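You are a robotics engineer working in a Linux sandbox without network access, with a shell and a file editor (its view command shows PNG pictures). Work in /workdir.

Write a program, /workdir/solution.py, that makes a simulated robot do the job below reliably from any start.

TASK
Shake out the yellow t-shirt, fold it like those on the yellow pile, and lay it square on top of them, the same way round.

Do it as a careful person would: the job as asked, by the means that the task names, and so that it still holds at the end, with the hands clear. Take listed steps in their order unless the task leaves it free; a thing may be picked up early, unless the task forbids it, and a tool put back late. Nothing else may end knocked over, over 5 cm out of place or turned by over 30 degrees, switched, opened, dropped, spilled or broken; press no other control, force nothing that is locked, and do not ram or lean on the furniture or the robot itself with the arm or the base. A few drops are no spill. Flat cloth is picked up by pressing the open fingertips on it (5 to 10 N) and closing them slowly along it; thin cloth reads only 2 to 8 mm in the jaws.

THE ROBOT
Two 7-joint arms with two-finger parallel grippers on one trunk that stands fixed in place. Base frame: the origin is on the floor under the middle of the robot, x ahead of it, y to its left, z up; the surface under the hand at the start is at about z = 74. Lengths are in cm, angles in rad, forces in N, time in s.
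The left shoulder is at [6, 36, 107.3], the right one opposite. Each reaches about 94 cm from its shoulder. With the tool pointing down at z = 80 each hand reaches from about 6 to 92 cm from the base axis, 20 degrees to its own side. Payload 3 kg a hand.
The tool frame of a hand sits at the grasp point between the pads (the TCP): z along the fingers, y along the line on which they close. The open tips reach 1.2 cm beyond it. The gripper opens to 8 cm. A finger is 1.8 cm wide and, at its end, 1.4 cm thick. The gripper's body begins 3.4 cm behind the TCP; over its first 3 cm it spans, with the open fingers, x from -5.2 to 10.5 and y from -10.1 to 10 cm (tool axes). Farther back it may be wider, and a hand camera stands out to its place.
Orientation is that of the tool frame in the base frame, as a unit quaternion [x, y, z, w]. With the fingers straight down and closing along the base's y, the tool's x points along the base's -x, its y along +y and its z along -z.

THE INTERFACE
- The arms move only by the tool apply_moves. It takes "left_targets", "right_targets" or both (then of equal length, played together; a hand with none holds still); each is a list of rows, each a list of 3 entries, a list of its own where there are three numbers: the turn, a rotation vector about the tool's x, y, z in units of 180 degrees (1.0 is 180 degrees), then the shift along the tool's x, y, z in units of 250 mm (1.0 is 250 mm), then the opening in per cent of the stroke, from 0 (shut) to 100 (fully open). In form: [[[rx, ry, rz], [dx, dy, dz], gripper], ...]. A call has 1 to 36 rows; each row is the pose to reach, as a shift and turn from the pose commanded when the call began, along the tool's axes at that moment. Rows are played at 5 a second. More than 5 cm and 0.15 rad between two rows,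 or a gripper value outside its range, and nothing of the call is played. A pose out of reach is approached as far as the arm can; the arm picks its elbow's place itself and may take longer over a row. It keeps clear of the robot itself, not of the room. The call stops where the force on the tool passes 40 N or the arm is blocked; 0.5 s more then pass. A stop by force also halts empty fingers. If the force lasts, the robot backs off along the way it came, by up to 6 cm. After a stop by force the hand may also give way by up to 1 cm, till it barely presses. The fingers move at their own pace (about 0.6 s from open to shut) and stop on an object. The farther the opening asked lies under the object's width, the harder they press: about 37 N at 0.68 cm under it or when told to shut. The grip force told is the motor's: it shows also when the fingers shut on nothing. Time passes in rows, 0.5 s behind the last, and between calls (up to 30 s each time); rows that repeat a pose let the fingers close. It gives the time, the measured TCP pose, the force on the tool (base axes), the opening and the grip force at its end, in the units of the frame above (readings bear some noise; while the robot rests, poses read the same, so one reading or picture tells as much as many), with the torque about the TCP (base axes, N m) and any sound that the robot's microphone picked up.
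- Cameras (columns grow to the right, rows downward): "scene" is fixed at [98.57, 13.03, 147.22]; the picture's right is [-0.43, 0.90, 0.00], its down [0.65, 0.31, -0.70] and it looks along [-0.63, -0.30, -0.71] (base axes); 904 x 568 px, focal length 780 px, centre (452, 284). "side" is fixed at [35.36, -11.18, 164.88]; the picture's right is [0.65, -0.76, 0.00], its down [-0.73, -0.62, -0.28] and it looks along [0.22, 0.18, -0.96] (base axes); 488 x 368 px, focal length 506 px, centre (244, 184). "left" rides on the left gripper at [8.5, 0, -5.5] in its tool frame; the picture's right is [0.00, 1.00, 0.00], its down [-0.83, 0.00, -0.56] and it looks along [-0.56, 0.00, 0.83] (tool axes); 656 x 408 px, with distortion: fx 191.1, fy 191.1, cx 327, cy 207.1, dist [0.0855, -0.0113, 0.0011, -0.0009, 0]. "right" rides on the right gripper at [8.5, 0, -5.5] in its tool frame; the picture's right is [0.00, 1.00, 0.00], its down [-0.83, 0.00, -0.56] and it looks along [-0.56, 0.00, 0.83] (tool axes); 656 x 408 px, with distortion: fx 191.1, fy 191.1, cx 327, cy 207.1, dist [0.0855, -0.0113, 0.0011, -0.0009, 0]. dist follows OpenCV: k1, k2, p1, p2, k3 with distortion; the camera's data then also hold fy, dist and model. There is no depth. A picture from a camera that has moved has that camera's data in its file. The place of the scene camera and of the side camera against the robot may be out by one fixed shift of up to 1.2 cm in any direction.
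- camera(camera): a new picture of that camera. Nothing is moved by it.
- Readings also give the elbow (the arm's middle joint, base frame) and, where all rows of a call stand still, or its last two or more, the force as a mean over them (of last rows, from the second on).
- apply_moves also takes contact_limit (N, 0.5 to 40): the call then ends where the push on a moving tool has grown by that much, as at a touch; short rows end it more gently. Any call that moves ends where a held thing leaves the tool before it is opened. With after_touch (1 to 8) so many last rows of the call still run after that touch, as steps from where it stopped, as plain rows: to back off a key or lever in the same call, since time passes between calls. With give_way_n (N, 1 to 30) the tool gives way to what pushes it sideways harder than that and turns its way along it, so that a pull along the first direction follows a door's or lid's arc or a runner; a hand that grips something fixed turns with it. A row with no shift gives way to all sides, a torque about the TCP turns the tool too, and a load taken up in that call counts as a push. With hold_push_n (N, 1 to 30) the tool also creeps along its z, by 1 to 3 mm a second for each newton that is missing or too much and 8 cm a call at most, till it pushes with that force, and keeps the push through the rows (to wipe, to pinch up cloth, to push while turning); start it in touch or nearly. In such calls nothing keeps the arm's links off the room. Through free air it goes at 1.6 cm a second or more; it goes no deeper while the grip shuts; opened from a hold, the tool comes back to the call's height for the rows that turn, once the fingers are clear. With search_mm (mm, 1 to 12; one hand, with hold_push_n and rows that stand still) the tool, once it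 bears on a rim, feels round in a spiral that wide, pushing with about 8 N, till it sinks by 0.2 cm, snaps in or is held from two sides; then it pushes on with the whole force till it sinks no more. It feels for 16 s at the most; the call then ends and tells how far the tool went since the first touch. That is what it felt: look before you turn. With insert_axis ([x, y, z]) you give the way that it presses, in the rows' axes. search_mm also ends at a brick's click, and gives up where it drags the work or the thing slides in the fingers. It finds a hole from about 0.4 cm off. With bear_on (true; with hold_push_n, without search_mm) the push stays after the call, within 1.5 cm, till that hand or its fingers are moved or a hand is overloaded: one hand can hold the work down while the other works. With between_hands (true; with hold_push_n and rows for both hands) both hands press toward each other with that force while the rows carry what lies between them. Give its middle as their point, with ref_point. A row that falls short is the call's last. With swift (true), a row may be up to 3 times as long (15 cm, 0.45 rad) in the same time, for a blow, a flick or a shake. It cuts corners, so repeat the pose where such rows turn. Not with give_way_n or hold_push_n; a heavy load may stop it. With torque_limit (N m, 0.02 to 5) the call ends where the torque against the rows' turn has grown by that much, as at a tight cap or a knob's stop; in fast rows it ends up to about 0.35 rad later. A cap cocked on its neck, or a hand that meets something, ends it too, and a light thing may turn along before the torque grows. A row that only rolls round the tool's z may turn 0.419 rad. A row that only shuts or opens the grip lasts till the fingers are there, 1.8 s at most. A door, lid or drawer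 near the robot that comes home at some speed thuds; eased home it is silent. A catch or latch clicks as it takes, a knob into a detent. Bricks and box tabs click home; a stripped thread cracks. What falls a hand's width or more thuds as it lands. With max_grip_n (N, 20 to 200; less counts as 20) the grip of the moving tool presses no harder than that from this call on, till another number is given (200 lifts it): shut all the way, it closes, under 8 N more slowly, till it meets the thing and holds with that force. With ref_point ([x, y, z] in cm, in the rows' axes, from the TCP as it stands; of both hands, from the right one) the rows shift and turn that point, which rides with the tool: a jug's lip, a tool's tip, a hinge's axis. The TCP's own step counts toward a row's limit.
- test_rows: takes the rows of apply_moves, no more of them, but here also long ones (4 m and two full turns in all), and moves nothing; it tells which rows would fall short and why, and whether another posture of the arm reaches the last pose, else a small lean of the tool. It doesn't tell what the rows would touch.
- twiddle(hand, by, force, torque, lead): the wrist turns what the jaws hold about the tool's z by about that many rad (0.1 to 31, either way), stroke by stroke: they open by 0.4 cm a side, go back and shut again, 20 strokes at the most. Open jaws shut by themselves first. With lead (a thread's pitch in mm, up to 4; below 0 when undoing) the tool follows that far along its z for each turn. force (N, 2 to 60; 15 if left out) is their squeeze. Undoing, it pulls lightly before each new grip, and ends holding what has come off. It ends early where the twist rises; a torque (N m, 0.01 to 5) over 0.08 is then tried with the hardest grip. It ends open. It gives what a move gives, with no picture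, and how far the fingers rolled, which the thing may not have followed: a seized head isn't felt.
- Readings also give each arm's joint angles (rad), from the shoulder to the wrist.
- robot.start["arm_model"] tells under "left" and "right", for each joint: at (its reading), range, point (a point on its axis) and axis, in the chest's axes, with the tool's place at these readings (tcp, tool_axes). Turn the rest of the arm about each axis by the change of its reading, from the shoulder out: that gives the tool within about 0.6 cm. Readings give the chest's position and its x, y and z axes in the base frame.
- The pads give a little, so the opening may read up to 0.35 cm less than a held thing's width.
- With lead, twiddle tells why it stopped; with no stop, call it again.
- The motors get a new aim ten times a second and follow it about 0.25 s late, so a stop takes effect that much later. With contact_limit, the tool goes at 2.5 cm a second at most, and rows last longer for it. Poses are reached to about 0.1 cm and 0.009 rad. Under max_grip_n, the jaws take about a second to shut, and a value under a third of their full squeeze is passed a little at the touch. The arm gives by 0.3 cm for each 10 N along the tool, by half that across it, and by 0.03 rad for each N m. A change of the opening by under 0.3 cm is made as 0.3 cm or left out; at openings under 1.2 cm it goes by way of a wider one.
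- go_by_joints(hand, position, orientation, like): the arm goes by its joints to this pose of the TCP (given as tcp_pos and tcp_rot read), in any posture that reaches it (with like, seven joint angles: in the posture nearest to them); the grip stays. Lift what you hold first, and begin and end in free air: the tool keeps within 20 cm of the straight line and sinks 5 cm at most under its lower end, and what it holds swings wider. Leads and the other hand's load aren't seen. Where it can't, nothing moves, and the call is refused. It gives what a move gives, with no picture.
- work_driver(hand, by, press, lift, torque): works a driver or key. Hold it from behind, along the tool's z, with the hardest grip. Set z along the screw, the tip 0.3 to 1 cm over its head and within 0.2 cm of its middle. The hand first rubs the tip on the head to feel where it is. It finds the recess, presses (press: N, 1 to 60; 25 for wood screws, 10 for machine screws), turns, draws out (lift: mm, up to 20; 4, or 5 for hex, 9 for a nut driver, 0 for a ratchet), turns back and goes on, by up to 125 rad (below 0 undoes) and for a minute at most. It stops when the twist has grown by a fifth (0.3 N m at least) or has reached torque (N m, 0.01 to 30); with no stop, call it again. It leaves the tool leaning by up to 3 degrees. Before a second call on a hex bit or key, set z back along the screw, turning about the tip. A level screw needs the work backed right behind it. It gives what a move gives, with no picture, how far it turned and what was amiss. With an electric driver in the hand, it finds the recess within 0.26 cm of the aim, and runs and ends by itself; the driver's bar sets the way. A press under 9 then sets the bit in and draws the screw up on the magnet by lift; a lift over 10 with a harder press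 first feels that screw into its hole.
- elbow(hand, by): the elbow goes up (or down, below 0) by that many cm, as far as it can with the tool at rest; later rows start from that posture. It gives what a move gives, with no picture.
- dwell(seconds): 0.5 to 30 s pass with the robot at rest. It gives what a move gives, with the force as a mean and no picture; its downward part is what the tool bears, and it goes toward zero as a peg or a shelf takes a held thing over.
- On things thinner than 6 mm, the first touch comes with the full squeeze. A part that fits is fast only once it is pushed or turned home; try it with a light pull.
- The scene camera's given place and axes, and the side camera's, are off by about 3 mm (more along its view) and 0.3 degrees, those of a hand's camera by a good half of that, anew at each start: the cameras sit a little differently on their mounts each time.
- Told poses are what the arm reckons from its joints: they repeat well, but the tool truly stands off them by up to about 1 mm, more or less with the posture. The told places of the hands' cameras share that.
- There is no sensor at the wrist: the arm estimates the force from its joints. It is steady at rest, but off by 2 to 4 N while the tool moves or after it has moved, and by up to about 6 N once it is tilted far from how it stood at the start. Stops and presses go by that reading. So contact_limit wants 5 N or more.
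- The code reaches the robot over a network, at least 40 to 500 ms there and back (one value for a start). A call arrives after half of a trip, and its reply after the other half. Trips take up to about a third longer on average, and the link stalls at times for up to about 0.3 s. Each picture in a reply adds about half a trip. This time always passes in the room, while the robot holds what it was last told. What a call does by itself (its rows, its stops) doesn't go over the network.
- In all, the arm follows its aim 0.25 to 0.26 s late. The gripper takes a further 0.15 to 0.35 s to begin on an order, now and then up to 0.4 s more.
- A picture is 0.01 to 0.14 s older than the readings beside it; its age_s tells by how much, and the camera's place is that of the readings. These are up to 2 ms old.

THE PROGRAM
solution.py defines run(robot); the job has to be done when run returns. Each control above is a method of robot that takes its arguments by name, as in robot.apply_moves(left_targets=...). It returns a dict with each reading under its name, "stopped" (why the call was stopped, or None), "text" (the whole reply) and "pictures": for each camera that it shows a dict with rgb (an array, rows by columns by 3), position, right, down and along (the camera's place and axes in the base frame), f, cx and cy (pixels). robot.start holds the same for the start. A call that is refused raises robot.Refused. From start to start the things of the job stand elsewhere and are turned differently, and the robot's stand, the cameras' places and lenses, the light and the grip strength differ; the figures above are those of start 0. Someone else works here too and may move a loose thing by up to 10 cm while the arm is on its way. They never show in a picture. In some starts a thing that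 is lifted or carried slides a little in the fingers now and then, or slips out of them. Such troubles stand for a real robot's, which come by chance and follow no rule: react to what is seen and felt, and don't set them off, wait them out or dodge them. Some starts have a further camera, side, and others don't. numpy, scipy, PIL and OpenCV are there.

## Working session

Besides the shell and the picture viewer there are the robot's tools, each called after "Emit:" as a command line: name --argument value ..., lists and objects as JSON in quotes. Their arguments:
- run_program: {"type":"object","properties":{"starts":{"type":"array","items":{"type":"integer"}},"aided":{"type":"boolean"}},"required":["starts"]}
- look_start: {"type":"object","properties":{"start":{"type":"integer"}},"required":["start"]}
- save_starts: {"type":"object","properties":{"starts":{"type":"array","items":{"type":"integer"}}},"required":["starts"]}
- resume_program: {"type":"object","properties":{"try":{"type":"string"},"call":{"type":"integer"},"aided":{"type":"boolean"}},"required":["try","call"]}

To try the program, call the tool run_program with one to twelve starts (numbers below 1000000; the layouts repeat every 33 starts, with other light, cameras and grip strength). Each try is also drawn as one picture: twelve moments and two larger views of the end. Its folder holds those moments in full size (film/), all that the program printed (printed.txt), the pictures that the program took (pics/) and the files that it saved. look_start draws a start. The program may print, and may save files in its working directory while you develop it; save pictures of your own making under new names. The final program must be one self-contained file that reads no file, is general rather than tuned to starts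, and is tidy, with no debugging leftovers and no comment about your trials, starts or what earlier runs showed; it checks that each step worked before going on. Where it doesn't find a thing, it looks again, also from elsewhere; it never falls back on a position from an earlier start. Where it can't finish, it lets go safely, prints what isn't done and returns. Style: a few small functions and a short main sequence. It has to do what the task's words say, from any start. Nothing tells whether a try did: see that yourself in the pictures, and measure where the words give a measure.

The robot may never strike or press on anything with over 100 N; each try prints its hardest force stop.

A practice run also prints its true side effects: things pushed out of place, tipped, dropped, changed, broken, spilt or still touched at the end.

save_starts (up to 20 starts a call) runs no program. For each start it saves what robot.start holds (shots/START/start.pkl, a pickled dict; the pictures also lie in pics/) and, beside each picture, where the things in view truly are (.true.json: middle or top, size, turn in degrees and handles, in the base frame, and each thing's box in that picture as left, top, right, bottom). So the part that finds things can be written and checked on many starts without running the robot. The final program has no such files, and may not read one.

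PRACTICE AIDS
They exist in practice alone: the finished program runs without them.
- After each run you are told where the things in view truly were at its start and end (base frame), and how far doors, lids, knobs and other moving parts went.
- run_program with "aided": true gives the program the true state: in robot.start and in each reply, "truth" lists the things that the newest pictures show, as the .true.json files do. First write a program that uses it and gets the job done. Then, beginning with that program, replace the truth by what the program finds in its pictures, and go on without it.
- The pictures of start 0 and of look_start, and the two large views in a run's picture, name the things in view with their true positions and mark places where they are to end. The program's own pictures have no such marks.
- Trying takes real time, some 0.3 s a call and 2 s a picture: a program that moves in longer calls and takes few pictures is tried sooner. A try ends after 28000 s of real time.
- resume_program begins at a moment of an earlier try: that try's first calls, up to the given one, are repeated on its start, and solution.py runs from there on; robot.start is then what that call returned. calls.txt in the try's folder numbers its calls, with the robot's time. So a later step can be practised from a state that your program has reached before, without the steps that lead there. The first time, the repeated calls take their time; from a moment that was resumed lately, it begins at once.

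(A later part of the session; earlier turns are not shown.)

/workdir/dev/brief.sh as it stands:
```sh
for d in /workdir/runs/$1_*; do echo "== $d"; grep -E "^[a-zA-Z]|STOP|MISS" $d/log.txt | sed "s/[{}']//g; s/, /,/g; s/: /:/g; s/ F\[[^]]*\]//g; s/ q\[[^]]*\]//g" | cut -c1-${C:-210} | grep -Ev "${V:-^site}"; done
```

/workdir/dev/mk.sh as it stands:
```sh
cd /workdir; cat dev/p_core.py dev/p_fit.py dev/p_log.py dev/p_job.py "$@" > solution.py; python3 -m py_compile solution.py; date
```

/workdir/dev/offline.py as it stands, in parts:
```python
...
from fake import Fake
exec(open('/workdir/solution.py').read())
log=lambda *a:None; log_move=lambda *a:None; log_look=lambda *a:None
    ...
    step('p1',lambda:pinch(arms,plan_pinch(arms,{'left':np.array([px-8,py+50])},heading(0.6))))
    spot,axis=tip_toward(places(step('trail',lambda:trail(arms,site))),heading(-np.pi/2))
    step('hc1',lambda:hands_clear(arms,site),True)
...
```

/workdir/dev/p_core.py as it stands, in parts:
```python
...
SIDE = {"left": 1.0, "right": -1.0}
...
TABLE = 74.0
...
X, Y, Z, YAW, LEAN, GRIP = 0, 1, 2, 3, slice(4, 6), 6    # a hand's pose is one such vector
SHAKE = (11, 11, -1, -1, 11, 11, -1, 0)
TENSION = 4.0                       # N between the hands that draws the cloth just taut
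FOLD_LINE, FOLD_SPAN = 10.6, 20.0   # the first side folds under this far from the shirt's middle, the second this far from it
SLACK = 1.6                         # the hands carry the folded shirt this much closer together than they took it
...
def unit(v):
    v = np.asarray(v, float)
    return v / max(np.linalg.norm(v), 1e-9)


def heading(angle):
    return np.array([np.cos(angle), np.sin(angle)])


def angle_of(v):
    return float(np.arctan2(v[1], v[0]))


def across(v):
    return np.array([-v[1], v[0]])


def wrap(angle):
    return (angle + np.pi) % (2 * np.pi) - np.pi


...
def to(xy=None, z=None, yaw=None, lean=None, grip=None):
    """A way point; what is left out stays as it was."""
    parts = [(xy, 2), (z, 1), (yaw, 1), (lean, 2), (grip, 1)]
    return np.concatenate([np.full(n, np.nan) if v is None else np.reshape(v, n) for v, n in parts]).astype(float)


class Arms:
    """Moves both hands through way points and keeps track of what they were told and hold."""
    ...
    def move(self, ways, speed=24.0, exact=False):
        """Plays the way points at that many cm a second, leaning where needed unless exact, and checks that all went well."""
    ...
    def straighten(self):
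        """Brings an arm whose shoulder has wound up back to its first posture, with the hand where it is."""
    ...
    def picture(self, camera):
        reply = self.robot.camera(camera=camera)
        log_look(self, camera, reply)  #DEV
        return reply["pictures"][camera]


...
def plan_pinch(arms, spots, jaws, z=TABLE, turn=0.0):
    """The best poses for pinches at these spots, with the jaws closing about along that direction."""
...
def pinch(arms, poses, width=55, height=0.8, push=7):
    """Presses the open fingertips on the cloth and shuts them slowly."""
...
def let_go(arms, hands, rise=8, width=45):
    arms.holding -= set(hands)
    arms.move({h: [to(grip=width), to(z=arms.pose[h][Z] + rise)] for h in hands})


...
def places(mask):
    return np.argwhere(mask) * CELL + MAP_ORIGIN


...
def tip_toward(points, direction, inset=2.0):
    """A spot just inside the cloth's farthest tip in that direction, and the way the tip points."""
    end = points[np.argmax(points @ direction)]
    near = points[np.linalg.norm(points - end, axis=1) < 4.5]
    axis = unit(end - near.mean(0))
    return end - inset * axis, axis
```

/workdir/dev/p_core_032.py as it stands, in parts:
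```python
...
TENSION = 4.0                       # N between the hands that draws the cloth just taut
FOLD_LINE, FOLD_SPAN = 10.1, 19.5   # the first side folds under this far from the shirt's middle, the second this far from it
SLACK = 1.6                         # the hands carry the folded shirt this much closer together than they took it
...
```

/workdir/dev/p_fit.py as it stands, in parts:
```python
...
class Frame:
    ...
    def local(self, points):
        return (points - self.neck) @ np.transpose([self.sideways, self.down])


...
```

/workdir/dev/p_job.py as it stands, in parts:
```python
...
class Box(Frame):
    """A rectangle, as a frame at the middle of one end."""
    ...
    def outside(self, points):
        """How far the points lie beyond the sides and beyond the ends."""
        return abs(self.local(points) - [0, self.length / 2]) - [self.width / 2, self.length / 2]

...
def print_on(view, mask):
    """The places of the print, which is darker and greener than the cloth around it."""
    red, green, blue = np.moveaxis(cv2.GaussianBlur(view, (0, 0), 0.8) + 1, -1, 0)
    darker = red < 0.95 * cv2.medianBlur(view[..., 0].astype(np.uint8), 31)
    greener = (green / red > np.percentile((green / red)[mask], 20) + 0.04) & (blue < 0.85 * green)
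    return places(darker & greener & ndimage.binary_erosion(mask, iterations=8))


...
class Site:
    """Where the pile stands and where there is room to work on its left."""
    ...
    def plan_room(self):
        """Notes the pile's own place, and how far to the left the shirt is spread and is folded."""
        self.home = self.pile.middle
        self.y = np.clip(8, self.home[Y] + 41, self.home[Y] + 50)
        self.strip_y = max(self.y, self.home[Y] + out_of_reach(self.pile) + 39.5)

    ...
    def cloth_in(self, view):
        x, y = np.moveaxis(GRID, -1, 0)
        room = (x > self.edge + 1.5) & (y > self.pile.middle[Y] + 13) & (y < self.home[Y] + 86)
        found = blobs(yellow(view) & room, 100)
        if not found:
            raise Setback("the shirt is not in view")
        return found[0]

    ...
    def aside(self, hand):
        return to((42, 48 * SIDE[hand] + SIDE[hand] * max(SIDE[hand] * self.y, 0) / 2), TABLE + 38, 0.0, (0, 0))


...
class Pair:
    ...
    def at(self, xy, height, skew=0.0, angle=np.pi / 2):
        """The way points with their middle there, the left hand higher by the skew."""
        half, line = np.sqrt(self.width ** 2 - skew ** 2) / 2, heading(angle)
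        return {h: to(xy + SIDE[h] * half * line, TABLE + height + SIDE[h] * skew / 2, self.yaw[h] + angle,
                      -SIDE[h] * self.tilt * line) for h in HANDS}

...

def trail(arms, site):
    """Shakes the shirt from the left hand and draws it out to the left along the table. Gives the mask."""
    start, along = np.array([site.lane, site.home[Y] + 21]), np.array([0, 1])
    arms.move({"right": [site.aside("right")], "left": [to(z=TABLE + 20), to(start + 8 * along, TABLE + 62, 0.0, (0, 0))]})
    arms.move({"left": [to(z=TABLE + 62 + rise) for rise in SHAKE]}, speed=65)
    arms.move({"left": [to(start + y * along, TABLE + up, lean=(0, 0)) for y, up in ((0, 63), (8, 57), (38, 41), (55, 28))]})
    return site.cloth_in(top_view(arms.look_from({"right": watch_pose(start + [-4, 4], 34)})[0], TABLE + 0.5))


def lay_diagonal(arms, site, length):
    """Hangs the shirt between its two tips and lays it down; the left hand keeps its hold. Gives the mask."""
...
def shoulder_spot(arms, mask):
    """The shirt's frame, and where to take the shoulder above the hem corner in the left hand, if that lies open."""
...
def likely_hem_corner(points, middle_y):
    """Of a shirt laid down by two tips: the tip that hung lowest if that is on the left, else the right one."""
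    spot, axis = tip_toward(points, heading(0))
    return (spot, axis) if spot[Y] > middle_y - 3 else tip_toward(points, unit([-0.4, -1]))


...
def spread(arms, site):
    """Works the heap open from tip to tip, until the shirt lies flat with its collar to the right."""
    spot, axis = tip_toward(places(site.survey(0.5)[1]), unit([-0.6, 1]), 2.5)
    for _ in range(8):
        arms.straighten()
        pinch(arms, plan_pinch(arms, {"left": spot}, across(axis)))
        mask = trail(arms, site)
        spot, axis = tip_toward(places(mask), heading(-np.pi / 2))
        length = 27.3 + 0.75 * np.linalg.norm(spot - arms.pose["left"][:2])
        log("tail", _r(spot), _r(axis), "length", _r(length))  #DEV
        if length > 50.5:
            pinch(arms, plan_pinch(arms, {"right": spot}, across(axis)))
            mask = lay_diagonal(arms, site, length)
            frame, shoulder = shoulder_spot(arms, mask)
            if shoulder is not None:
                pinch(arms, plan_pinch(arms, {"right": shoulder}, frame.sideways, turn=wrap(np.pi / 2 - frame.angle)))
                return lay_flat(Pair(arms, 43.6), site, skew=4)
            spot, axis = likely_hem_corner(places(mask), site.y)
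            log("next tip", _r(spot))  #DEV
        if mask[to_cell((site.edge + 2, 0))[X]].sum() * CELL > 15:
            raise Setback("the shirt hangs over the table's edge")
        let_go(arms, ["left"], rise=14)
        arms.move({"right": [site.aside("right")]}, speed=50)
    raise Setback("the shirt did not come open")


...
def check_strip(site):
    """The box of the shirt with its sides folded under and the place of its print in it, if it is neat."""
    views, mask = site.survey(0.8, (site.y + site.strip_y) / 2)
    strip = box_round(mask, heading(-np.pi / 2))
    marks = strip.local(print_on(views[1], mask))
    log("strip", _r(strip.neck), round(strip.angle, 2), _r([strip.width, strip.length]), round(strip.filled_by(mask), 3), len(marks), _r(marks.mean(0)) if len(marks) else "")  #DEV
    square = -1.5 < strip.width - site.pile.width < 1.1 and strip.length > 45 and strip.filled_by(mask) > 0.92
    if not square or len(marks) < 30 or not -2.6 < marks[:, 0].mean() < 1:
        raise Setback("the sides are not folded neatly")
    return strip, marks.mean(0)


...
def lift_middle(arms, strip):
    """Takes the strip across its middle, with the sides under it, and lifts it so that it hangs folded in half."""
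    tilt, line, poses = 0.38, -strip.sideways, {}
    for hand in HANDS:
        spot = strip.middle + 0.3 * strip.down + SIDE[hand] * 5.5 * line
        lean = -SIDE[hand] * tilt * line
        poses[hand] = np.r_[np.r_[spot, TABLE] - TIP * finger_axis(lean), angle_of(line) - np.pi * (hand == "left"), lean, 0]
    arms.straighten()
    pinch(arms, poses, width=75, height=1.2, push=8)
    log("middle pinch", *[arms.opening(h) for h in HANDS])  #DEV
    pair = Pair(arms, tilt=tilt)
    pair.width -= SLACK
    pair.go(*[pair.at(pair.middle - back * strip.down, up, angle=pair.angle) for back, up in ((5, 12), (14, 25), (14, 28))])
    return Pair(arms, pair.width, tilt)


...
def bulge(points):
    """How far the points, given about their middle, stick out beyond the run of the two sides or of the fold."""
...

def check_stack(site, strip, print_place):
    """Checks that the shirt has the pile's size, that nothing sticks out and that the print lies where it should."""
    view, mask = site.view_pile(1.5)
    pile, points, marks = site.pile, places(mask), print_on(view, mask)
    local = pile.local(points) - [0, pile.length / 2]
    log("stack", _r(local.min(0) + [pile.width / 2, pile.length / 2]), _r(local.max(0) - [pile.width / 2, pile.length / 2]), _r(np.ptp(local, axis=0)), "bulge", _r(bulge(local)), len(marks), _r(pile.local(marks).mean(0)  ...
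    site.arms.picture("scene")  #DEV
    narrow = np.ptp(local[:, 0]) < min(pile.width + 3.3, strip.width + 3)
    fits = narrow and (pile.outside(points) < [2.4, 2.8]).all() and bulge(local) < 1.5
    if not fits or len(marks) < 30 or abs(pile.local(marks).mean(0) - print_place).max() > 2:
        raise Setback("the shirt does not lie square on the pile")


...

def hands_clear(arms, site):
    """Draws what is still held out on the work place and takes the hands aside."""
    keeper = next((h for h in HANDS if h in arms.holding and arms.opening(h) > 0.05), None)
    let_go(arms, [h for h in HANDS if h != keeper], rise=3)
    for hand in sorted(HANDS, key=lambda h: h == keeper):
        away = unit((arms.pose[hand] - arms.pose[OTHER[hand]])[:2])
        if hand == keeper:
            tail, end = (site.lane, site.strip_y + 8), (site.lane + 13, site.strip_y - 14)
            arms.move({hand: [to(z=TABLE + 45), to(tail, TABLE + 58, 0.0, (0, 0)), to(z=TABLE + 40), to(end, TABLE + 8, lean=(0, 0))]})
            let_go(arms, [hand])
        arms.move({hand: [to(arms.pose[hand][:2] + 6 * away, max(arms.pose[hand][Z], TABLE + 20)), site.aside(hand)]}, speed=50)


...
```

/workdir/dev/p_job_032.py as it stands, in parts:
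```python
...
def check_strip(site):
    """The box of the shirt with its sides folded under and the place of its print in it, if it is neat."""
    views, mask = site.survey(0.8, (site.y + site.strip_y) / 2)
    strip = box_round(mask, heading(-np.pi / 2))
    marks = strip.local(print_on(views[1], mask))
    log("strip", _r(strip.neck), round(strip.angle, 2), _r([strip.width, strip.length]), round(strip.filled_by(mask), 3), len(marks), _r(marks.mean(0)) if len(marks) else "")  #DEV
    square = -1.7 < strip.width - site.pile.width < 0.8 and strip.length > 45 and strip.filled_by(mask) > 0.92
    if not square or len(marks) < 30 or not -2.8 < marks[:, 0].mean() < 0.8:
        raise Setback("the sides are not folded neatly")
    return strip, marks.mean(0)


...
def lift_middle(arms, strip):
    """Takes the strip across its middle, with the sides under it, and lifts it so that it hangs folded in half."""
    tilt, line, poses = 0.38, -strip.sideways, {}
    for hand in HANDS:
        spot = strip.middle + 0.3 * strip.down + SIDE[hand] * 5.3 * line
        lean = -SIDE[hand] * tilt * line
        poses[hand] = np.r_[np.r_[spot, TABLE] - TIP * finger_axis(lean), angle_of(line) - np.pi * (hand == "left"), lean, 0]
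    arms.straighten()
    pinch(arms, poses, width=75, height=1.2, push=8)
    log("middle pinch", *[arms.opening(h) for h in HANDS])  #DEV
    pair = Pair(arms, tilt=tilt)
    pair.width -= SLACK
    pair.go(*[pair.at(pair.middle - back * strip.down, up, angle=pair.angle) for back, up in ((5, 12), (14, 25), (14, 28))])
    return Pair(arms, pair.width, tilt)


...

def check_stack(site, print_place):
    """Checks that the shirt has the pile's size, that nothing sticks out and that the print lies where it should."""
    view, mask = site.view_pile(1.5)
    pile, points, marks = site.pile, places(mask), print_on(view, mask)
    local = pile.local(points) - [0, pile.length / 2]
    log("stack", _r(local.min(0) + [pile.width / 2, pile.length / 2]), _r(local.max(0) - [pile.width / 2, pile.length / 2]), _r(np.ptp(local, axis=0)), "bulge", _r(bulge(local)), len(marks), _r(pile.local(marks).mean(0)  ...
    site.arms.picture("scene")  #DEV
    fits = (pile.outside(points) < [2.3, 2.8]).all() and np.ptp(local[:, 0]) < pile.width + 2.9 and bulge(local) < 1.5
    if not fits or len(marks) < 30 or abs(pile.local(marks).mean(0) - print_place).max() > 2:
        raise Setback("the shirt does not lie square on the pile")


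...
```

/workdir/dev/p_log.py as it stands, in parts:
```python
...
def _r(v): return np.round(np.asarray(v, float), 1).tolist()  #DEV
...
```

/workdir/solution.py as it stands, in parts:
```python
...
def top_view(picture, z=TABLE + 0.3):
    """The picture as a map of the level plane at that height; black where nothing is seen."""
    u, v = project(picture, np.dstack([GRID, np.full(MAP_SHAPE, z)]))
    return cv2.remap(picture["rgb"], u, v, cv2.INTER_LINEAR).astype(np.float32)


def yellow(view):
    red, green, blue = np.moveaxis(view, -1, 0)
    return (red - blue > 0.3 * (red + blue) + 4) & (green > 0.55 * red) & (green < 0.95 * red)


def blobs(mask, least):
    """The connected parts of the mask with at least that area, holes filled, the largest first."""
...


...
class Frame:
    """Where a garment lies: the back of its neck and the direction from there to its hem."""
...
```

```bash
cd /workdir; cp dev/p_job.py dev/p_job_035.py; python3 - <<'E'
import re
p='/workdir/dev/p_core.py'; s=open(p).read()
s=s.replace("FOLD_LINE, FOLD_SPAN = 10.6, 20.0","FOLD_LINE, FOLD_SPAN = 10.1, 19.5")
open(p,'w').write(s)
p='/workdir/dev/p_job.py'; s=open(p).read()
def rep(a,b):
    global s
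    assert s.count(a)==1,a
    s=s.replace(a,b)
rep("square = -1.5 < strip.width - site.pile.width < 1.1","square = -1.7 < strip.width - site.pile.width < 0.8")
rep("not -2.6 < marks[:, 0].mean() < 1:","not -2.8 < marks[:, 0].mean() < 0.8:")
rep("SIDE[hand] * 5.5 * line","SIDE[hand] * 5.3 * line")
rep('''    narrow = np.ptp(local[:, 0]) < min(pile.width + 3.3, strip.width + 3)
    fits = narrow and (pile.outside(points) < [2.4, 2.8]).all() and bulge(local) < 1.5
''','''    fits = (pile.outside(points) < [2.4, 2.8]).all() and np.ptp(local[:, 0]) < pile.width + 3 and bulge(local) < 1.5
''')
rep("def check_stack(site, strip, print_place):","def check_stack(site, print_place):")
rep("check_stack(site, strip, print_place)","check_stack(site, print_place)")
rep('''def trail(arms, site):
    """Shakes the shirt from the left hand and draws it out to the left along the table. Gives the mask."""
    start, along = np.array([site.lane, site.home[Y] + 21]), np.array([0, 1])
    arms.move({"right": [site.aside("right")], "left": [to(z=TABLE + 20), to(start + 8 * along, TABLE + 62, 0.0, (0, 0))]})
''','''def trail(arms, site, twist):
    """Turns the shirt in the left hand, shakes it and draws it out to the left along the table. Gives the mask."""
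    start, along, yaw = np.array([site.lane, site.home[Y] + 21]), np.array([0, 1]), arms.pose["left"][YAW] + twist
    arms.move({"right": [site.aside("right")], "left": [to(z=TABLE + 20), to(start + 8 * along, TABLE + 62, yaw, (0, 0))]})
''')
rep('''    """Of a shirt laid down by two tips: the tip that hung lowest if that is on the left, else the right one."""
    spot, axis = tip_toward(points, heading(0))
    return (spot, axis) if spot[Y] > middle_y - 3 else tip_toward(points, unit([-0.4, -1]))
''','''    """Of a shirt laid down by two tips: the tip that hung lowest if that is on the left, else the right one; and its twist."""
    spot, axis = tip_toward(points, heading(0))
    return (spot, axis, np.pi) if spot[Y] > middle_y - 3 else (*tip_toward(points, unit([-0.4, -1])), TAIL_TWIST)
''')
rep('''    for _ in range(8):
        arms.straighten()
        pinch(arms, plan_pinch(arms, {"left": spot}, across(axis)))
        mask = trail(arms, site)
        spot, axis = tip_toward(places(mask), heading(-np.pi / 2))
''','''    twist = wrap(np.pi - angle_of(axis))
    for _ in range(8):
        arms.straighten()
        pinch(arms, plan_pinch(arms, {"left": spot}, across(axis), turn=twist))
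        mask = trail(arms, site, twist)
        spot, axis, twist = *tip_toward(places(mask), heading(-np.pi / 2)), TAIL_TWIST
''')
rep("spot, axis = likely_hem_corner(places(mask), site.y)","spot, axis, twist = likely_hem_corner(places(mask), site.y)")
rep('log("next tip", _r(spot))','log("next tip", _r(spot), _r(twist))')
rep('''def hands_clear(arms, site):
    """Draws what is still held out on the work place and takes the hands aside."""
''','''def put_down(arms, site, hand):
    """Draws what the hand holds out on the work place, or lowers it where it is if the arm cannot get there."""
    tail, end = (site.lane, site.strip_y + 8), (site.lane + 13, site.strip_y - 14)
    try:
        arms.move({hand: [to(z=TABLE + 45), to(tail, TABLE + 58, 0.0, (0, 0)), to(z=TABLE + 40), to(end, TABLE + 8, lean=(0, 0))]})
    except Setback:
        arms.holding.discard(hand)
        arms.move({hand: [to(arms.pose[hand][:2] - [0, 8 * -SIDE[hand]], TABLE + 16, lean=(0, 0))]})
    let_go(arms, [hand])


def hands_clear(arms, site):
    """Puts down what is still held and takes the hands aside."""
''')
rep('''            tail, end = (site.lane, site.strip_y + 8), (site.lane + 13, site.strip_y - 14)
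            arms.move({hand: [to(z=TABLE + 45), to(tail, TABLE + 58, 0.0, (0, 0)), to(z=TABLE + 40), to(end, TABLE + 8, lean=(0, 0))]})
            let_go(arms, [hand])
''','''            put_down(arms, site, hand)
''')
open(p,'w').write(s)
p='/workdir/dev/p_core.py'; s=open(p).read()
rep("TENSION = 4.0 ","TAIL_TWIST = 1.9                    # turning a hem corner by this much brings the shoulder above it to the top\nTENSION = 4.0 ")
open(p,'w').write(s)
E
cat /tmp/o_rec.py; sed -i "s/lambda:trail(arms,site)/lambda:trail(arms,site,0.7)/" dev/offline.py; sh dev/mk.sh; python3 dev/offline.py 4 7 17 24 25; grep -n -B6 -A8 "^next tip" runs/035_start103/log.txt | head -40 | cut -c1-250; head -50 runs/035_start103/calls.txt | cut -c1-150
```

```text
def run(robot):
    arms = Arms(robot)
    site = Site.__new__(Site)
    site.arms, site.pile, site.edge, site.height, site.slid = arms, Box(np.array([55.4, -28.5]), 3.142, 20.3, 22.6), 31.5, 3.8, False
    site.near, site.lane = 38, 51
    site.plan_room()
    for _ in range(2):
        try:
            start_over(arms, site)
            spread(arms, site)
            fold_sides(arms, site)
            stack(arms, site)
            break
        except Setback as e:
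            log("SETBACK", e)
    hands_clear(arms, site); log("END")
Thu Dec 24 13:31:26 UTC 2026
4 d=0.0 sy=23 sh y2.7 L0.45 slid0.0 lift:o0.0,g0.4,y0.7 -4.0 t=121
7 d=0.0 sy=28 sh y3.1 L0.60 slid0.0 lift:o0.0,g0.1,y0.6 -4.0 t=122
17 d=20.8 sy=27 sh y2.7 L0.60 slid21.5 lift:o0.0,g-3.6,y0.6 -1.5 uncover:o3.7,g12.3,y1.2 t=192
24 d=0.0 sy=18 sh y2.7 L0.30 slid0.0 lift:o0.0,g0.8,y0.8 -4.0 t=123
25 d=15.7 sy=12 sh y2.4 L0.00 slid16.5 lift:o0.0,g1.2,y0.9 -2.0 t=181
37-[33] t=64.8 w=543 n=11 g23 hold_push_n r:[61.4, 26.4, 75.9] y0.99 L0.17,0.26 F[-3.4, 0.5, 6.5] o0.34 q[0.7, 0.2, -0.2, -0.1] 
38-[34] t=71.2 w=626 n=28 g19 l:[38.9, 48.1, 76.6] y-0.33 L0.00,0.00 F[-0.1, -3.0, 0.5] o0.27 q[-0.3, -0.0, 0.2, -0.8] r:[38.9, -3.6, 76.9] y0.66 L0.00,0.00 F[-0.1, 3.2, 1.4] o0.34 q[0.6, 0.1, -0.2, 0.3] 
39-[35] t=72.8 w=647 n=3 g31 r:[38.8, -3.6, 84.8] y0.66 L0.00,0.00 F[0.1, 0.2, -1.1] o3.65 q[0.5, 0.2, -0.1, 0.2] 
40-[36] t=74.7 w=665 n=5 g23 swift r:[52.9, 12.4, 115.7] y0.00 L-0.20,0.00 F[-0.5, 0.2, 1.6] o7.94 q[0.6, 0.2, 0.0, 0.8] 
41-[37] look right 
42-fit [23.7, 3.4] 53.8 {'coll': (0.0, 0.0), 'shou': (0.0, 0.1), 'slee': (0.0, 0.3), 'cuff': (0.0, 0.7), 'armp': (0.0, 0.2), 'side': (0.0, 0.9), 'hem': (0.8, 1.0)} [14.1, 45.1]
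43:next tip [62.3, 29.4]
44-[38] t=77.4 w=687 n=4 g24 l:[38.9, 48.2, 90.6] y-0.33 L0.00,0.00 F[-0.9, 0.5, -1.2] o3.53 q[-0.2, -0.2, -0.1, -0.6] 
45-[39] t=80.4 w=691 n=7 g29 swift r:[41.8, -47.7, 112.0] y0.00 L0.00,0.00 F[0.8, 0.5, 0.4] o7.94 q[0.1, -0.3, -0.2, -0.1] 
46-[40] t=81.8 w=692 n=4 g53 swift l:[62.1, 29.4, 83.9] y0.04 L0.00,0.00 F[-0.5, 2.1, -1.2] o4.33 q[0.1, -0.0, -0.0, 0.2] 
47-[41] t=83.1 w=696 n=3 g55 l:[62.2, 29.4, 75.8] y0.04 L0.00,0.00 F[-1.0, -0.3, 0.8] o4.33 q[0.1, -0.0, 0.0, 0.1] 
48-[42] t=87.5 w=731 n=11 g56 hold_push_n l:[62.3, 29.4, 75.5] y0.03 L0.00,0.00 F[-0.4, 0.7, 6.2] o0.38 q[0.1, -0.0, 0.0, 0.1] 
49-[43] t=91.7 w=767 n=14 g39 r:[41.7, -47.9, 112.0] y0.00 L0.00,0.00 F[-0.8, 0.8, 0.4] o7.94 q[0.1, -0.3, -0.2, -0.1] l:[51.0, 10.5, 135.7] y0.00 L0.00,0.00 F[-0.4, 0.9, -0.5] o0.38 q[0.3, 0.2, 0.0, 0.5] 
50-[44] t=94.9 w=793 n=8 g39 swift l:[51.1, 10.5, 135.6] y0.00 L0.00,0.00 F[-1.4, 0.1, -1.8] o0.38 q[0.3, 0.2, 0.0, 0.5] 
51-[45] t=99.2 w=827 n=18 g32 l:[50.9, 57.4, 101.7] y0.00 L0.00,0.00 F[-0.9, 0.1, -0.8] o0.38 q[-0.1, -0.4, -0.0, -0.4] 
--
57-[50] t=108.6 w=900 n=11 g20 hold_push_n r:[42.6, 24.0, 75.6] y1.01 L0.00,0.00 F[-0.9, 0.0, 7.6] o0.46 q[0.8, 0.3, -0.3, 0.2] 
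58-[51] t=115.4 w=962 n=30 g17 l:[39.0, 48.7, 76.7] y0.25 L0.00,0.00 F[0.6, -3.4, 1.1] o0.42 q[-0.2, -0.0, 0.4, -0.4] r:[39.3, -4.2, 77.0] y1.25 L0.00,0.00 F[0.3, 4.9, 1.8] o0.46 q[0.5, 0.2, -0.4, -0.2] 
59-[52] t=117.0 w=979 n=3 g35 r:[39.1, -4.3, 84.8] y1.25 L0.00,0.00 F[-0.7, 0.0, 1.1] o3.57 q[0.3, 0.4, -0.2, -0.4] 
60-[53] t=119.2 w=995 n=5 g23 swift r:[53.1, 12.5, 115.7] y0.00 L-0.20,0.00 F[-0.6, 0.5, 0.6] o8.02 q[0.5, 0.3, -0.0, 0.8] 
61-[54] look right 
62-fit [81.4, 17.1] -179.5 {'coll': (0.0, 0.0), 'shou': (0.0, 0.0), 'slee': (0.0, 0.0), 'cuff': (0.0, 0.0), 'armp': (0.0, 0.0), 'side': (0.6, 0.1), 'hem': (1.0, 1.0)} [-32.0, 42.2]
63:next tip [57.3, 33.2]
64-[55] t=122.5 w=1011 n=4 g24 l:[39.0, 48.8, 90.6] y0.25 L0.00,0.00 F[0.1, 0.9, -1.5] o3.57 q[-0.0, -0.4, -0.2, 0.0] 
65-[56] t=125.5 w=1014 n=7 g30 swift r:[42.5, -47.8, 112.0] y0.00 L0.00,0.00 F[-0.4, -0.1, 1.0] o8.02 q[-0.0, -0.2, -0.1, -0.2] 
66-[57] t=126.9 w=1015 n=3 g54 swift l:[57.3, 33.0, 83.8] y0.05 L0.00,0.00 F[-1.0, 1.1, -0.2] o4.41 q[0.2, -0.2, 0.1, 0.0] 
67-[58] t=128.9 w=1022 n=3 g56 l:[57.2, 33.2, 75.6] y0.05 L0.00,0.00 F[-0.5, -0.2, 0.0] o4.41 q[0.2, -0.1, 0.2, -0.0] 
68-[59] t=132.8 w=1050 n=11 g57 hold_push_n l:[57.2, 33.2, 75.4] y0.05 L0.00,-0.00 F[-0.4, 0.9, 7.0] o0.38 q[0.2, -0.1, 0.2, -0.0] 
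69-[60] t=137.2 w=1088 n=15 g39 r:[42.4, -47.8, 112.1] y0.00 L0.00,0.00 F[-1.1, 1.0, 0.6] o8.02 q[-0.0, -0.2, -0.1, -0.2] l:[51.2, 10.2, 135.7] y0.00 L0.00,0.00 F[-0.8, 0.0, -2.0] o0.34 q[0.4, 0.1, 0.0, 0.5] 
70-[61] t=140.4 w=1115 n=8 g39 swift l:[51.2, 10.2, 135.7] y0.00 L0.00,0.00 F[-1.1, 0.5, -1.1] o0.38 q[0.4, 0.1, 0.0, 0.5] 
71-[62] t=144.7 w=1147 n=18 g32 l:[51.0, 57.2, 101.8] y0.00 L0.00,0.00 F[-0.5, -0.4, -0.8] o0.38 q[0.1, -0.5, -0.1, -0.4] 
--
77-[67] t=159.8 w=1258 n=11 g22 hold_push_n r:[43.4, 21.6, 75.6] y1.20 L-0.00,0.00 F[0.5, -0.7, 6.2] o0.72 q[0.7, 0.4, -0.5, 0.1] 
78-[68] t=166.7 w=1323 n=30 g19 l:[39.0, 49.1, 76.8] y0.21 L0.00,0.00 F[-0.7, -5.3, 0.5] o0.38 q[-0.1, -0.2, 0.6, -0.6] r:[39.1, -4.6, 76.9] y1.41 L0.00,0.00 F[-0.6, 2.7, 0.9] o0.61 q[0.3, 0.3, -0.6, -0.2] 
79-[69] t=168.9 w=1343 n=3 g36 r:[38.9, -4.8, 84.7] y1.41 L0.00,0.00 F[0.0, 0.8, -0.5] o3.61 q[0.1, 0.6, -0.3, -0.5] 
80-[70] t=170.8 w=1358 n=5 g24 swift r:[53.0, 12.4, 115.7] y0.00 L-0.20,0.00 F[-1.2, -0.6, 0.7] o7.98 q[0.4, 0.5, -0.1, 0.9] 
81-[71] look right 
82-fit [23.8, 6.0] 54.4 {'coll': (0.0, 0.0), 'shou': (0.0, 0.4), 'slee': (0.0, 1.0), 'cuff': (0.0, 0.9), 'armp': (0.0, 0.8), 'side': (0.0, 0.7), 'hem': (0.6, 0.8)} [12.8, 44.0]
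83:next tip [60.8, 34.0]
84-[72] t=174.3 w=1379 n=4 g24 l:[39.2, 49.2, 90.8] y0.21 L0.00,0.00 F[0.0, 0.8, -0.3] o3.57 q[0.1, -0.6, -0.3, 0.0] 
1 2.4 s apply_moves
2 2.5 s camera
3 2.8 s camera
4 4.6 s apply_moves
5 4.8 s camera
6 7.1 s apply_moves
7 7.2 s camera
8 8.7 s apply_moves
9 8.9 s camera
10 10.7 s apply_moves
11 10.9 s camera
12 11.1 s camera
13 12.9 s apply_moves
14 14.2 s apply_moves
15 17.6 s apply_moves
16 23.0 s apply_moves
17 26.5 s apply_moves
18 31.5 s apply_moves
19 33.7 s apply_moves
20 33.8 s camera
21 36.2 s apply_moves
22 38.2 s apply_moves
23 40.0 s apply_moves
24 42.0 s apply_moves
25 45.7 s apply_moves
26 49.2 s apply_moves
27 52.3 s apply_moves
28 56.5 s apply_moves
29 58.6 s apply_moves
30 58.7 s camera
31 60.5 s apply_moves
32 61.7 s apply_moves
33 64.8 s apply_moves
34 71.2 s apply_moves
35 72.8 s apply_moves
36 74.7 s apply_moves
37 74.9 s camera
38 77.4 s apply_moves
39 80.4 s apply_moves
40 81.8 s apply_moves
41 83.1 s apply_moves
42 87.5 s apply_moves
43 91.7 s apply_moves
44 94.9 s apply_moves
45 99.2 s apply_moves
46 101.2 s apply_moves
47 101.3 s camera
48 102.7 s apply_moves
49 104.1 s apply_moves
50 108.6 s apply_moves
```

```bash
cd /workdir; python3 - <<'E'
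p='/workdir/dev/p_job.py'; s=open(p).read()
def rep(a,b):
    global s
    assert s.count(a)==1,a
    s=s.replace(a,b)
rep('''    tail, end = (site.lane, site.strip_y + 8), (site.lane + 13, site.strip_y - 14)
''','''    tail, end = (site.lane, site.strip_y + 8 * (hand == "left")), (site.lane + 13, site.strip_y - 14)
''')
rep("arms.pose[hand][:2] - [0, 8 * -SIDE[hand]]","arms.pose[hand][:2] + [0, 8 * SIDE[hand]]")
open(p,'w').write(s)
E
sh dev/mk.sh; python3 dev/offline.py 17
cat > /tmp/t30.py <<'E'
import sys,glob,os,re,json,ast; os.chdir('/tmp')
exec(open('/workdir/solution.py').read())
def load(d,n):
    f=glob.glob(f'{d}/c{n:03d}_*.json')[0]; p={k:(np.array(v) if isinstance(v,list) else v) for k,v in json.load(open(f)).items() if k!='truth'}
    p['rgb']=cv2.imread(f[:-4]+'png')[...,::-1].copy(); return p
for d in sorted(glob.glob('/workdir/runs/03[125]_*')):
    L=open(d+'/log.txt').read().split('\n'); last=None
    for l in L:
        m=re.match(r'\[(\d+)\] look right',l)
        if m: last=int(m[1])
        if l.startswith('site'): h=ast.literal_eval(l[l.rindex('['):])[2]
        if l.startswith('pile') or l.startswith('site'):
            pm=ast.literal_eval(l[5:l.index(']')+1]); pa=float(l[l.index(']')+2:].split()[0])
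        if l.startswith('strip'):
            v=top_view(load(d,last),TABLE+0.8); nk=ast.literal_eval(l[6:l.index(']')+1]); an=float(l[l.index(']')+2:].split()[0])
            fr=Frame(nk,an); mask=min(blobs(yellow(v),200),key=lambda b:np.linalg.norm(places(b).mean(0)-fr.at((0,23))))
            a=fr.local(print_on(v,mask))
        if l.startswith('stack'):
            v=top_view(load(d,last),TABLE+h+1.5); mask=min(blobs(yellow(v),200),key=lambda b:np.linalg.norm(places(b).mean(0)-pm))
            b=Frame(pm,pa).local(print_on(v,mask))
            f=lambda q:np.round(np.r_[np.diff(np.percentile(q,[3,97],axis=0),axis=0)[0]],1)
            print(d[14:],len(a),len(b),f(a),f(b),np.round(f(b)/f(a),2),l[5:60])
E
python3 /tmp/t30.py
```

```text
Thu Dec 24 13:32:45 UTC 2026
17 d=20.8 sy=27 sh y2.7 L0.60 slid21.5 lift:o0.0,g-3.6,y0.6 -1.5 t=192
031_start33 441 457 [7.9 9. ] [7.4 8.8] [0.94 0.98]  [-0.7, -1.2] [1.4, 1.3] [22.5, 25.3] bulge 1.2 457 [0.
031_start36 464 368 [8.  9.2] [7.7 9.1] [0.96 0.99]  [0.4, -0.5] [0.3, 1.3] [20.4, 24.7] bulge 1.0 368 [0.5
031_start40 446 435 [7.4 8.5] [8.  9.1] [1.08 1.07]  [-0.0, -1.5] [1.9, 1.2] [22.6, 25.6] bulge 1.3 435 [1.
031_start43 434 461 [7.5 8.8] [7.5 8.7] [1.   0.99]  [-0.5, -0.3] [0.9, 1.3] [21.7, 24.4] bulge 0.7 461 [0.
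031_start45 465 430 [8.  8.8] [8. 9.] [1.   1.02]  [-0.7, -1.2] [0.1, 0.9] [21.2, 25.0] bulge 1.3 430 [0.
031_start50 452 461 [8.3 9. ] [8.5 9. ] [1.02 1.  ]  [0.2, -1.1] [-0.2, 0.9] [20.1, 24.7] bulge 1.2 461 [0.
031_start52 437 460 [8. 9.] [7.8 9.2] [0.98 1.02]  [-0.4, -1.8] [-0.5, 0.7] [20.6, 25.4] bulge 1.7 460 [0
031_start52 421 366 [7.4 8.6] [7.3 8.2] [0.99 0.95]  [-0.9, -1.1] [2.2, 0.7] [23.6, 24.7] bulge 1.8 366 [-0
031_start57 524 493 [8.3 9. ] [8.2 9. ] [0.99 1.  ]  [-0.3, -1.1] [1.2, 1.1] [21.8, 24.8] bulge 1.0 493 [-0
031_start62 449 380 [7.7 8.8] [7.7 8.4] [1.   0.95]  [-0.2, -1.4] [0.4, 1.2] [21.1, 25.4] bulge 0.9 380 [-0
032_start38 515 200 [8.3 9. ] [7.3 8.2] [0.88 0.91]  [-0.6, -0.9] [1.1, 1.6] [21.0, 25.0] bulge 0.5 200 [0.
032_start46 494 481 [8.5 9.1] [8. 9.] [0.94 0.99]  [-0.8, -0.8] [0.6, 1.1] [21.8, 24.5] bulge 0.5 481 [0.
032_start49 432 420 [8.  8.9] [7.9 9.2] [0.99 1.03]  [-0.8, -0.5] [-0.4, 1.7] [20.9, 24.9] bulge 0.7 420 [0
032_start53 448 389 [8.  9.1] [7.7 8.7] [0.96 0.96]  [-0.5, -1.3] [1.0, 1.2] [22.0, 25.4] bulge 0.3 389 [0.
032_start59 485 483 [8.4 9. ] [7.7 8.8] [0.92 0.98]  [-0.1, -0.7] [0.4, 1.2] [20.9, 24.8] bulge 1.0 483 [0.
032_start60 422 405 [7.8 8.5] [8.  8.4] [1.03 0.99]  [0.3, -1.4] [1.9, 0.8] [22.1, 25.0] bulge 0.9 405 [0.9
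032_start69 451 459 [8.5 9. ] [7.4 9. ] [0.87 1.  ]  [0.2, -1.5] [0.4, 0.7] [20.7, 25.1] bulge 0.3 459 [0.6
032_start70 427 431 [7.5 8.8] [8.2 9. ] [1.09 1.02]  [-1.3, -1.1] [-0.1, 1.6] [21.5, 25.3] bulge 0.5 431 [0
032_start73 423 410 [7.6 8.8] [7.5 9. ] [0.99 1.02]  [-1.2, -1.5] [2.5, 0.6] [24.1, 24.9] bulge 0.6 410 [0.
032_start81 422 369 [7.2 8.7] [7.3 8.8] [1.01 1.01]  [-0.4, -0.5] [1.2, 1.3] [22.1, 24.9] bulge 0.5 369 [-0
032_start91 444 484 [8.  8.8] [8.3 9.3] [1.04 1.06]  [-0.4, -1.0] [-0.2, 1.2] [20.6, 24.9] bulge 0.3 484 [-
035_start102 438 390 [7.  8.8] [7.1 8.8] [1.01 1.  ]  [-0.7, -1.5] [2.3, 1.3] [23.3, 25.3] bulge 0.4 390 [1.
035_start103 434 404 [7.2 8.5] [7.7 8.3] [1.07 0.98]  [-1.0, -0.8] [1.5, 1.1] [22.8, 24.5] bulge 0.7 404 [0.
035_start106 404 444 [7.5 9. ] [7.9 9. ] [1.05 1.  ]  [-1.6, -1.0] [2.1, 1.2] [24.3, 25.0] bulge 1.3 444 [-0
035_start109 439 405 [8.  9.2] [8.  9.1] [1.   0.99]  [-2.1, -1.2] [0.0, 1.4] [22.4, 25.1] bulge 0.5 405 [0.
035_start111 451 353 [7.8 8.9] [6.9 8.6] [0.88 0.97]  [-1.8, -1.2] [1.6, 1.1] [23.8, 25.0] bulge 0.7 353 [0.
035_start111 428 371 [7.2 9. ] [7.5 8.5] [1.04 0.94]  [-1.5, -1.3] [-0.2, 1.3] [21.7, 25.2] bulge 0.7 371 [-
035_start114 401 431 [7.7 8.5] [7.5 8.5] [0.97 1.  ]  [-0.3, -1.2] [2.7, 0.6] [23.4, 24.6] bulge 0.4 431 [1.
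035_start114 424 395 [8.  8.5] [7.3 8.6] [0.91 1.01]  [-0.9, -1.4] [1.2, 0.6] [22.6, 24.9] bulge 0.3 395 [1.
035_start116 417 423 [7.7 8.5] [7.5 9. ] [0.97 1.06]  [-1.2, -1.5] [3.0, 0.8] [24.6, 24.9] bulge 1.2 423 [0.
035_start118 399 432 [7.3 8.8] [7.5 9.1] [1.03 1.03]  [-1.2, -0.2] [1.5, 1.8] [23.1, 24.7] bulge 0.6 432 [1.
035_start122 455 402 [7.7 8.8] [7.7 8.5] [1.   0.97]  [-1.1, -1.9] [0.9, 0.9] [22.2, 25.3] bulge 0.5 402 [0.
035_start123 400 368 [7.8 8.7] [7.  8.7] [0.9 1. ]  [0.1, -0.5] [1.1, 1.3] [21.5, 24.5] bulge 0.2 368 [0.9
035_start124 405 316 [7.7 8.8] [7.4 8.1] [0.96 0.92]  [-1.1, -0.9] [1.6, 1.6] [23.2, 25.3] bulge 0.8 316 [-0
035_start132 464 371 [8. 9.] [7.5 7.9] [0.94 0.88]  [-1.1, -1.1] [1.1, 1.2] [22.8, 24.8] bulge 0.4 371 [0.
```

```bash
cd /workdir; grep -c "passed its limit" runs/0[23]*/log.txt | grep -v ":0"; grep "^site" runs/035_start103/log.txt; grep -h "hold_push_n" runs/03[125]*/log.txt | grep -o "[lr]:\[[^]]*\]" | awk -F', ' '{gsub("]","",$3); h=substr($1,1,1); c[h" "$3]++} END{for(k in c) print k,c[k]}' | sort | head -40
```

```text
runs/020_start4/log.txt:1
runs/022_start3/log.txt:1
runs/023_start3/log.txt:2
runs/024_start3/log.txt:4
runs/025_start10/log.txt:1
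runs/025_start12/log.txt:1
runs/025_start19/log.txt:2
runs/025_start29/log.txt:1
runs/025_start3/log.txt:2
runs/025_start7/log.txt:4
runs/031_start37/log.txt:2
runs/031_start43/log.txt:1
runs/031_start58/log.txt:2
runs/035_start103/log.txt:2
runs/035_start111/log.txt:1
runs/035_start114/log.txt:1
runs/035_start122/log.txt:2
runs/035_start124/log.txt:1
site [50.6, -18.7] 3.142 [20.3, 22.6, 3.2, 26.2, 38.0, 22.3, 22.3, 0.0]
l 75.2 9
l 75.3 5
l 75.4 69
l 75.5 161
l 75.6 72
l 75.7 22
l 75.8 23
l 75.9 29
l 76.0 6
l 76.1 5
l 76.2 2
r 75.2 1
r 75.3 1
r 75.4 60
r 75.5 146
r 75.6 35
r 75.7 17
r 75.8 16
r 75.9 26
r 76.0 7
r 79.8 1
r 80.0 1
r 80.1 1
r 80.2 1
r 80.3 1
```

```bash
cd /workdir; cat > /tmp/o_far.py <<'E'
def run(robot):
    arms = Arms(robot)
    site = Site.__new__(Site)
    site.arms, site.pile, site.edge, site.height, site.slid = arms, Box(np.array([50.6, -18.7]), 3.142, 20.3, 22.6), 26.2, 3.2, False
    site.near, site.lane = 38, 51
    site.plan_room()
    mask = site.cloth_in(top_view(arms.picture("right")))
    for _ in range(3):
        spot, axis, twist = likely_hem_corner(places(mask), site.y)
        log("next tip", _r(spot), _r(twist))
        let_go(arms, ["left"], rise=14)
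        arms.move({"right": [site.aside("right")]}, speed=50)
        arms.straighten()
        pinch(arms, plan_pinch(arms, {"left": spot}, across(axis), turn=twist))
        mask = trail(arms, site, twist)
        spot, axis, twist = *tip_toward(places(mask), heading(-np.pi / 2)), TAIL_TWIST
        length = 27.3 + 0.75 * np.linalg.norm(spot - arms.pose["left"][:2])
        log("tail", _r(spot), _r(axis), "length", _r(length))
        pinch(arms, plan_pinch(arms, {"right": spot}, across(axis)))
        mask = lay_diagonal(arms, site, length)
        frame, shoulder = shoulder_spot(arms, mask)
        if shoulder is not None:
            break
    log("END")
E
sh dev/mk.sh /tmp/o_far.py
```

```text
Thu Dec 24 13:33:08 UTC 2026
```

Emit:
resume_program --try "035_start103" --call 37

```text
start 103: the program ran to its end; ended at 124 s after 18 calls; force stops 0; side effects: party tee is still touched; picture: runs/036_start103/film.png
truly, at the start (base frame, cm): yellow t-shirt middle [59.9, 27.8, 77.0], its own corners (two of the hem, then the upper outer ends) [[51.9, 28.8, 74.2], [59.1, 24.8, 74.5], [59.8, 19.1, 74.1], [53.2, 35.9, 74.1]], the middle of its top edge [70.0, 26.7, 74.9], 17% lying open; potted nerve plant middle [34.0, 71.5, 77.3], turned -90.0 degrees; folded yellow t-shirt middle [51.0, -18.3, 77.1], turned -89.0 degrees; folded yellow t-shirt middle [51.8, -17.8, 75.0], turned -91.0 degrees; glasshouse roof middle [44.0, 79.0, 77.3], turned -90.0 degrees; potted moss middle [34.0, 79.0, 76.5], turned -90.0 degrees; eaves frame middle [58.0, 79.0, 74.5], turned -90.0 degrees
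truly, at the end (base frame, cm): yellow t-shirt middle [49.4, 24.1, 74.6], its own corners (two of the hem, then the upper outer ends) [[36.3, 48.9, 76.3], [54.8, 27.0, 75.6], [37.9, -4.1, 74.7], [70.0, 35.8, 74.3]], the middle of its top edge [62.1, 10.0, 74.2], 63% lying open; potted nerve plant middle [34.0, 71.5, 77.3], turned -90.0 degrees; potted moss middle [34.0, 79.0, 76.5], turned -90.0 degrees; glasshouse roof middle [44.0, 79.0, 77.3], turned -90.0 degrees; eaves frame middle [58.0, 79.0, 74.5], turned -90.0 degrees
```

```bash
cd /workdir; C=200 sh dev/brief.sh 036; grep hold_push runs/036_start103/log.txt | cut -c1-200
```

```text
== /workdir/runs/036_start103
next tip [62.3,29.4] 3.1
tail [55.7,20.8] [-0.5,-0.9] length 54.9
fit [61.0,9.1] 139.1 coll:(1.0,1.0),shou:(1.0,1.0),slee:(0.9,1.0),cuff:(0.0,0.9),armp:(0.0,1.0),side:(0.0,0.8),hem:(0.0,0.0) [-16.1,42.9]
END
[6] t=88.8 w=457 n=11 g56 hold_push_n l:[62.4, 29.5, 75.5] y-3.11 L0.00,-0.00 F[-1.4, -0.7, 7.2] o0.34 q[-0.0, 0.1, -0.2, -2.9] 
[14] t=112.4 w=615 n=11 g22 hold_push_n r:[55.6, 20.8, 75.5] y1.08 L-0.01,0.00 F[-0.5, -1.2, 7.4] o0.34 q[0.7, 0.3, -0.3, -0.1] 
```

```bash
cd /workdir; sh dev/mk.sh; python3 dev/offline.py; cp dev/p_job.py dev/p_job_037.py; cp dev/p_core.py dev/p_core_037.py
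```

```text
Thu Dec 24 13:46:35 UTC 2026
0 d=6.1 sy=7 sh y2.4 L0.00 slid6.2 lift:o0.0,g1.9,y1.0 -2.0 t=152
1 d=0.0 sy=8 sh y2.4 L0.00 slid0.0 lift:o0.0,g1.8,y0.9 -4.0 t=122
3 d=15.0 sy=6 sh y2.4 L0.00 slid15.0 lift:o0.0,g2.0,y1.0 -1.0 t=167
4 d=0.0 sy=23 sh y2.7 L0.45 slid0.0 lift:o0.0,g0.4,y0.7 -4.0 t=121
5 d=0.0 sy=13 sh y2.4 L0.00 slid0.0 lift:o0.0,g1.3,y0.9 -4.0 t=120
7 d=0.0 sy=28 sh y3.1 L0.60 slid0.0 lift:o0.0,g0.1,y0.6 -4.0 t=122
10 d=0.0 sy=7 sh y2.4 L0.00 slid0.0 lift:o0.0,g1.9,y1.0 -4.0 t=123
14 d=0.0 sy=18 sh y2.4 L0.00 slid0.0 lift:o0.0,g0.8,y0.8 -4.0 t=121
15 d=6.0 sy=8 sh y2.4 L0.00 slid6.0 lift:o0.0,g1.8,y0.9 -2.0 t=154
17 d=20.8 sy=27 sh y2.7 L0.60 slid21.5 lift:o0.0,g-3.6,y0.6 -1.5 t=192
19 d=6.8 sy=2 sh y2.4 L0.00 slid6.8 -2.0 t=152
24 d=0.0 sy=18 sh y2.7 L0.30 slid0.0 lift:o0.0,g0.8,y0.8 -4.0 t=123
25 d=15.7 sy=12 sh y2.4 L0.00 slid16.5 lift:o0.0,g1.2,y0.9 -2.0 t=181
29 d=1.6 sy=8 sh y2.4 L0.00 slid1.7 lift:o0.0,g1.8,y0.9 -2.5 t=145
```

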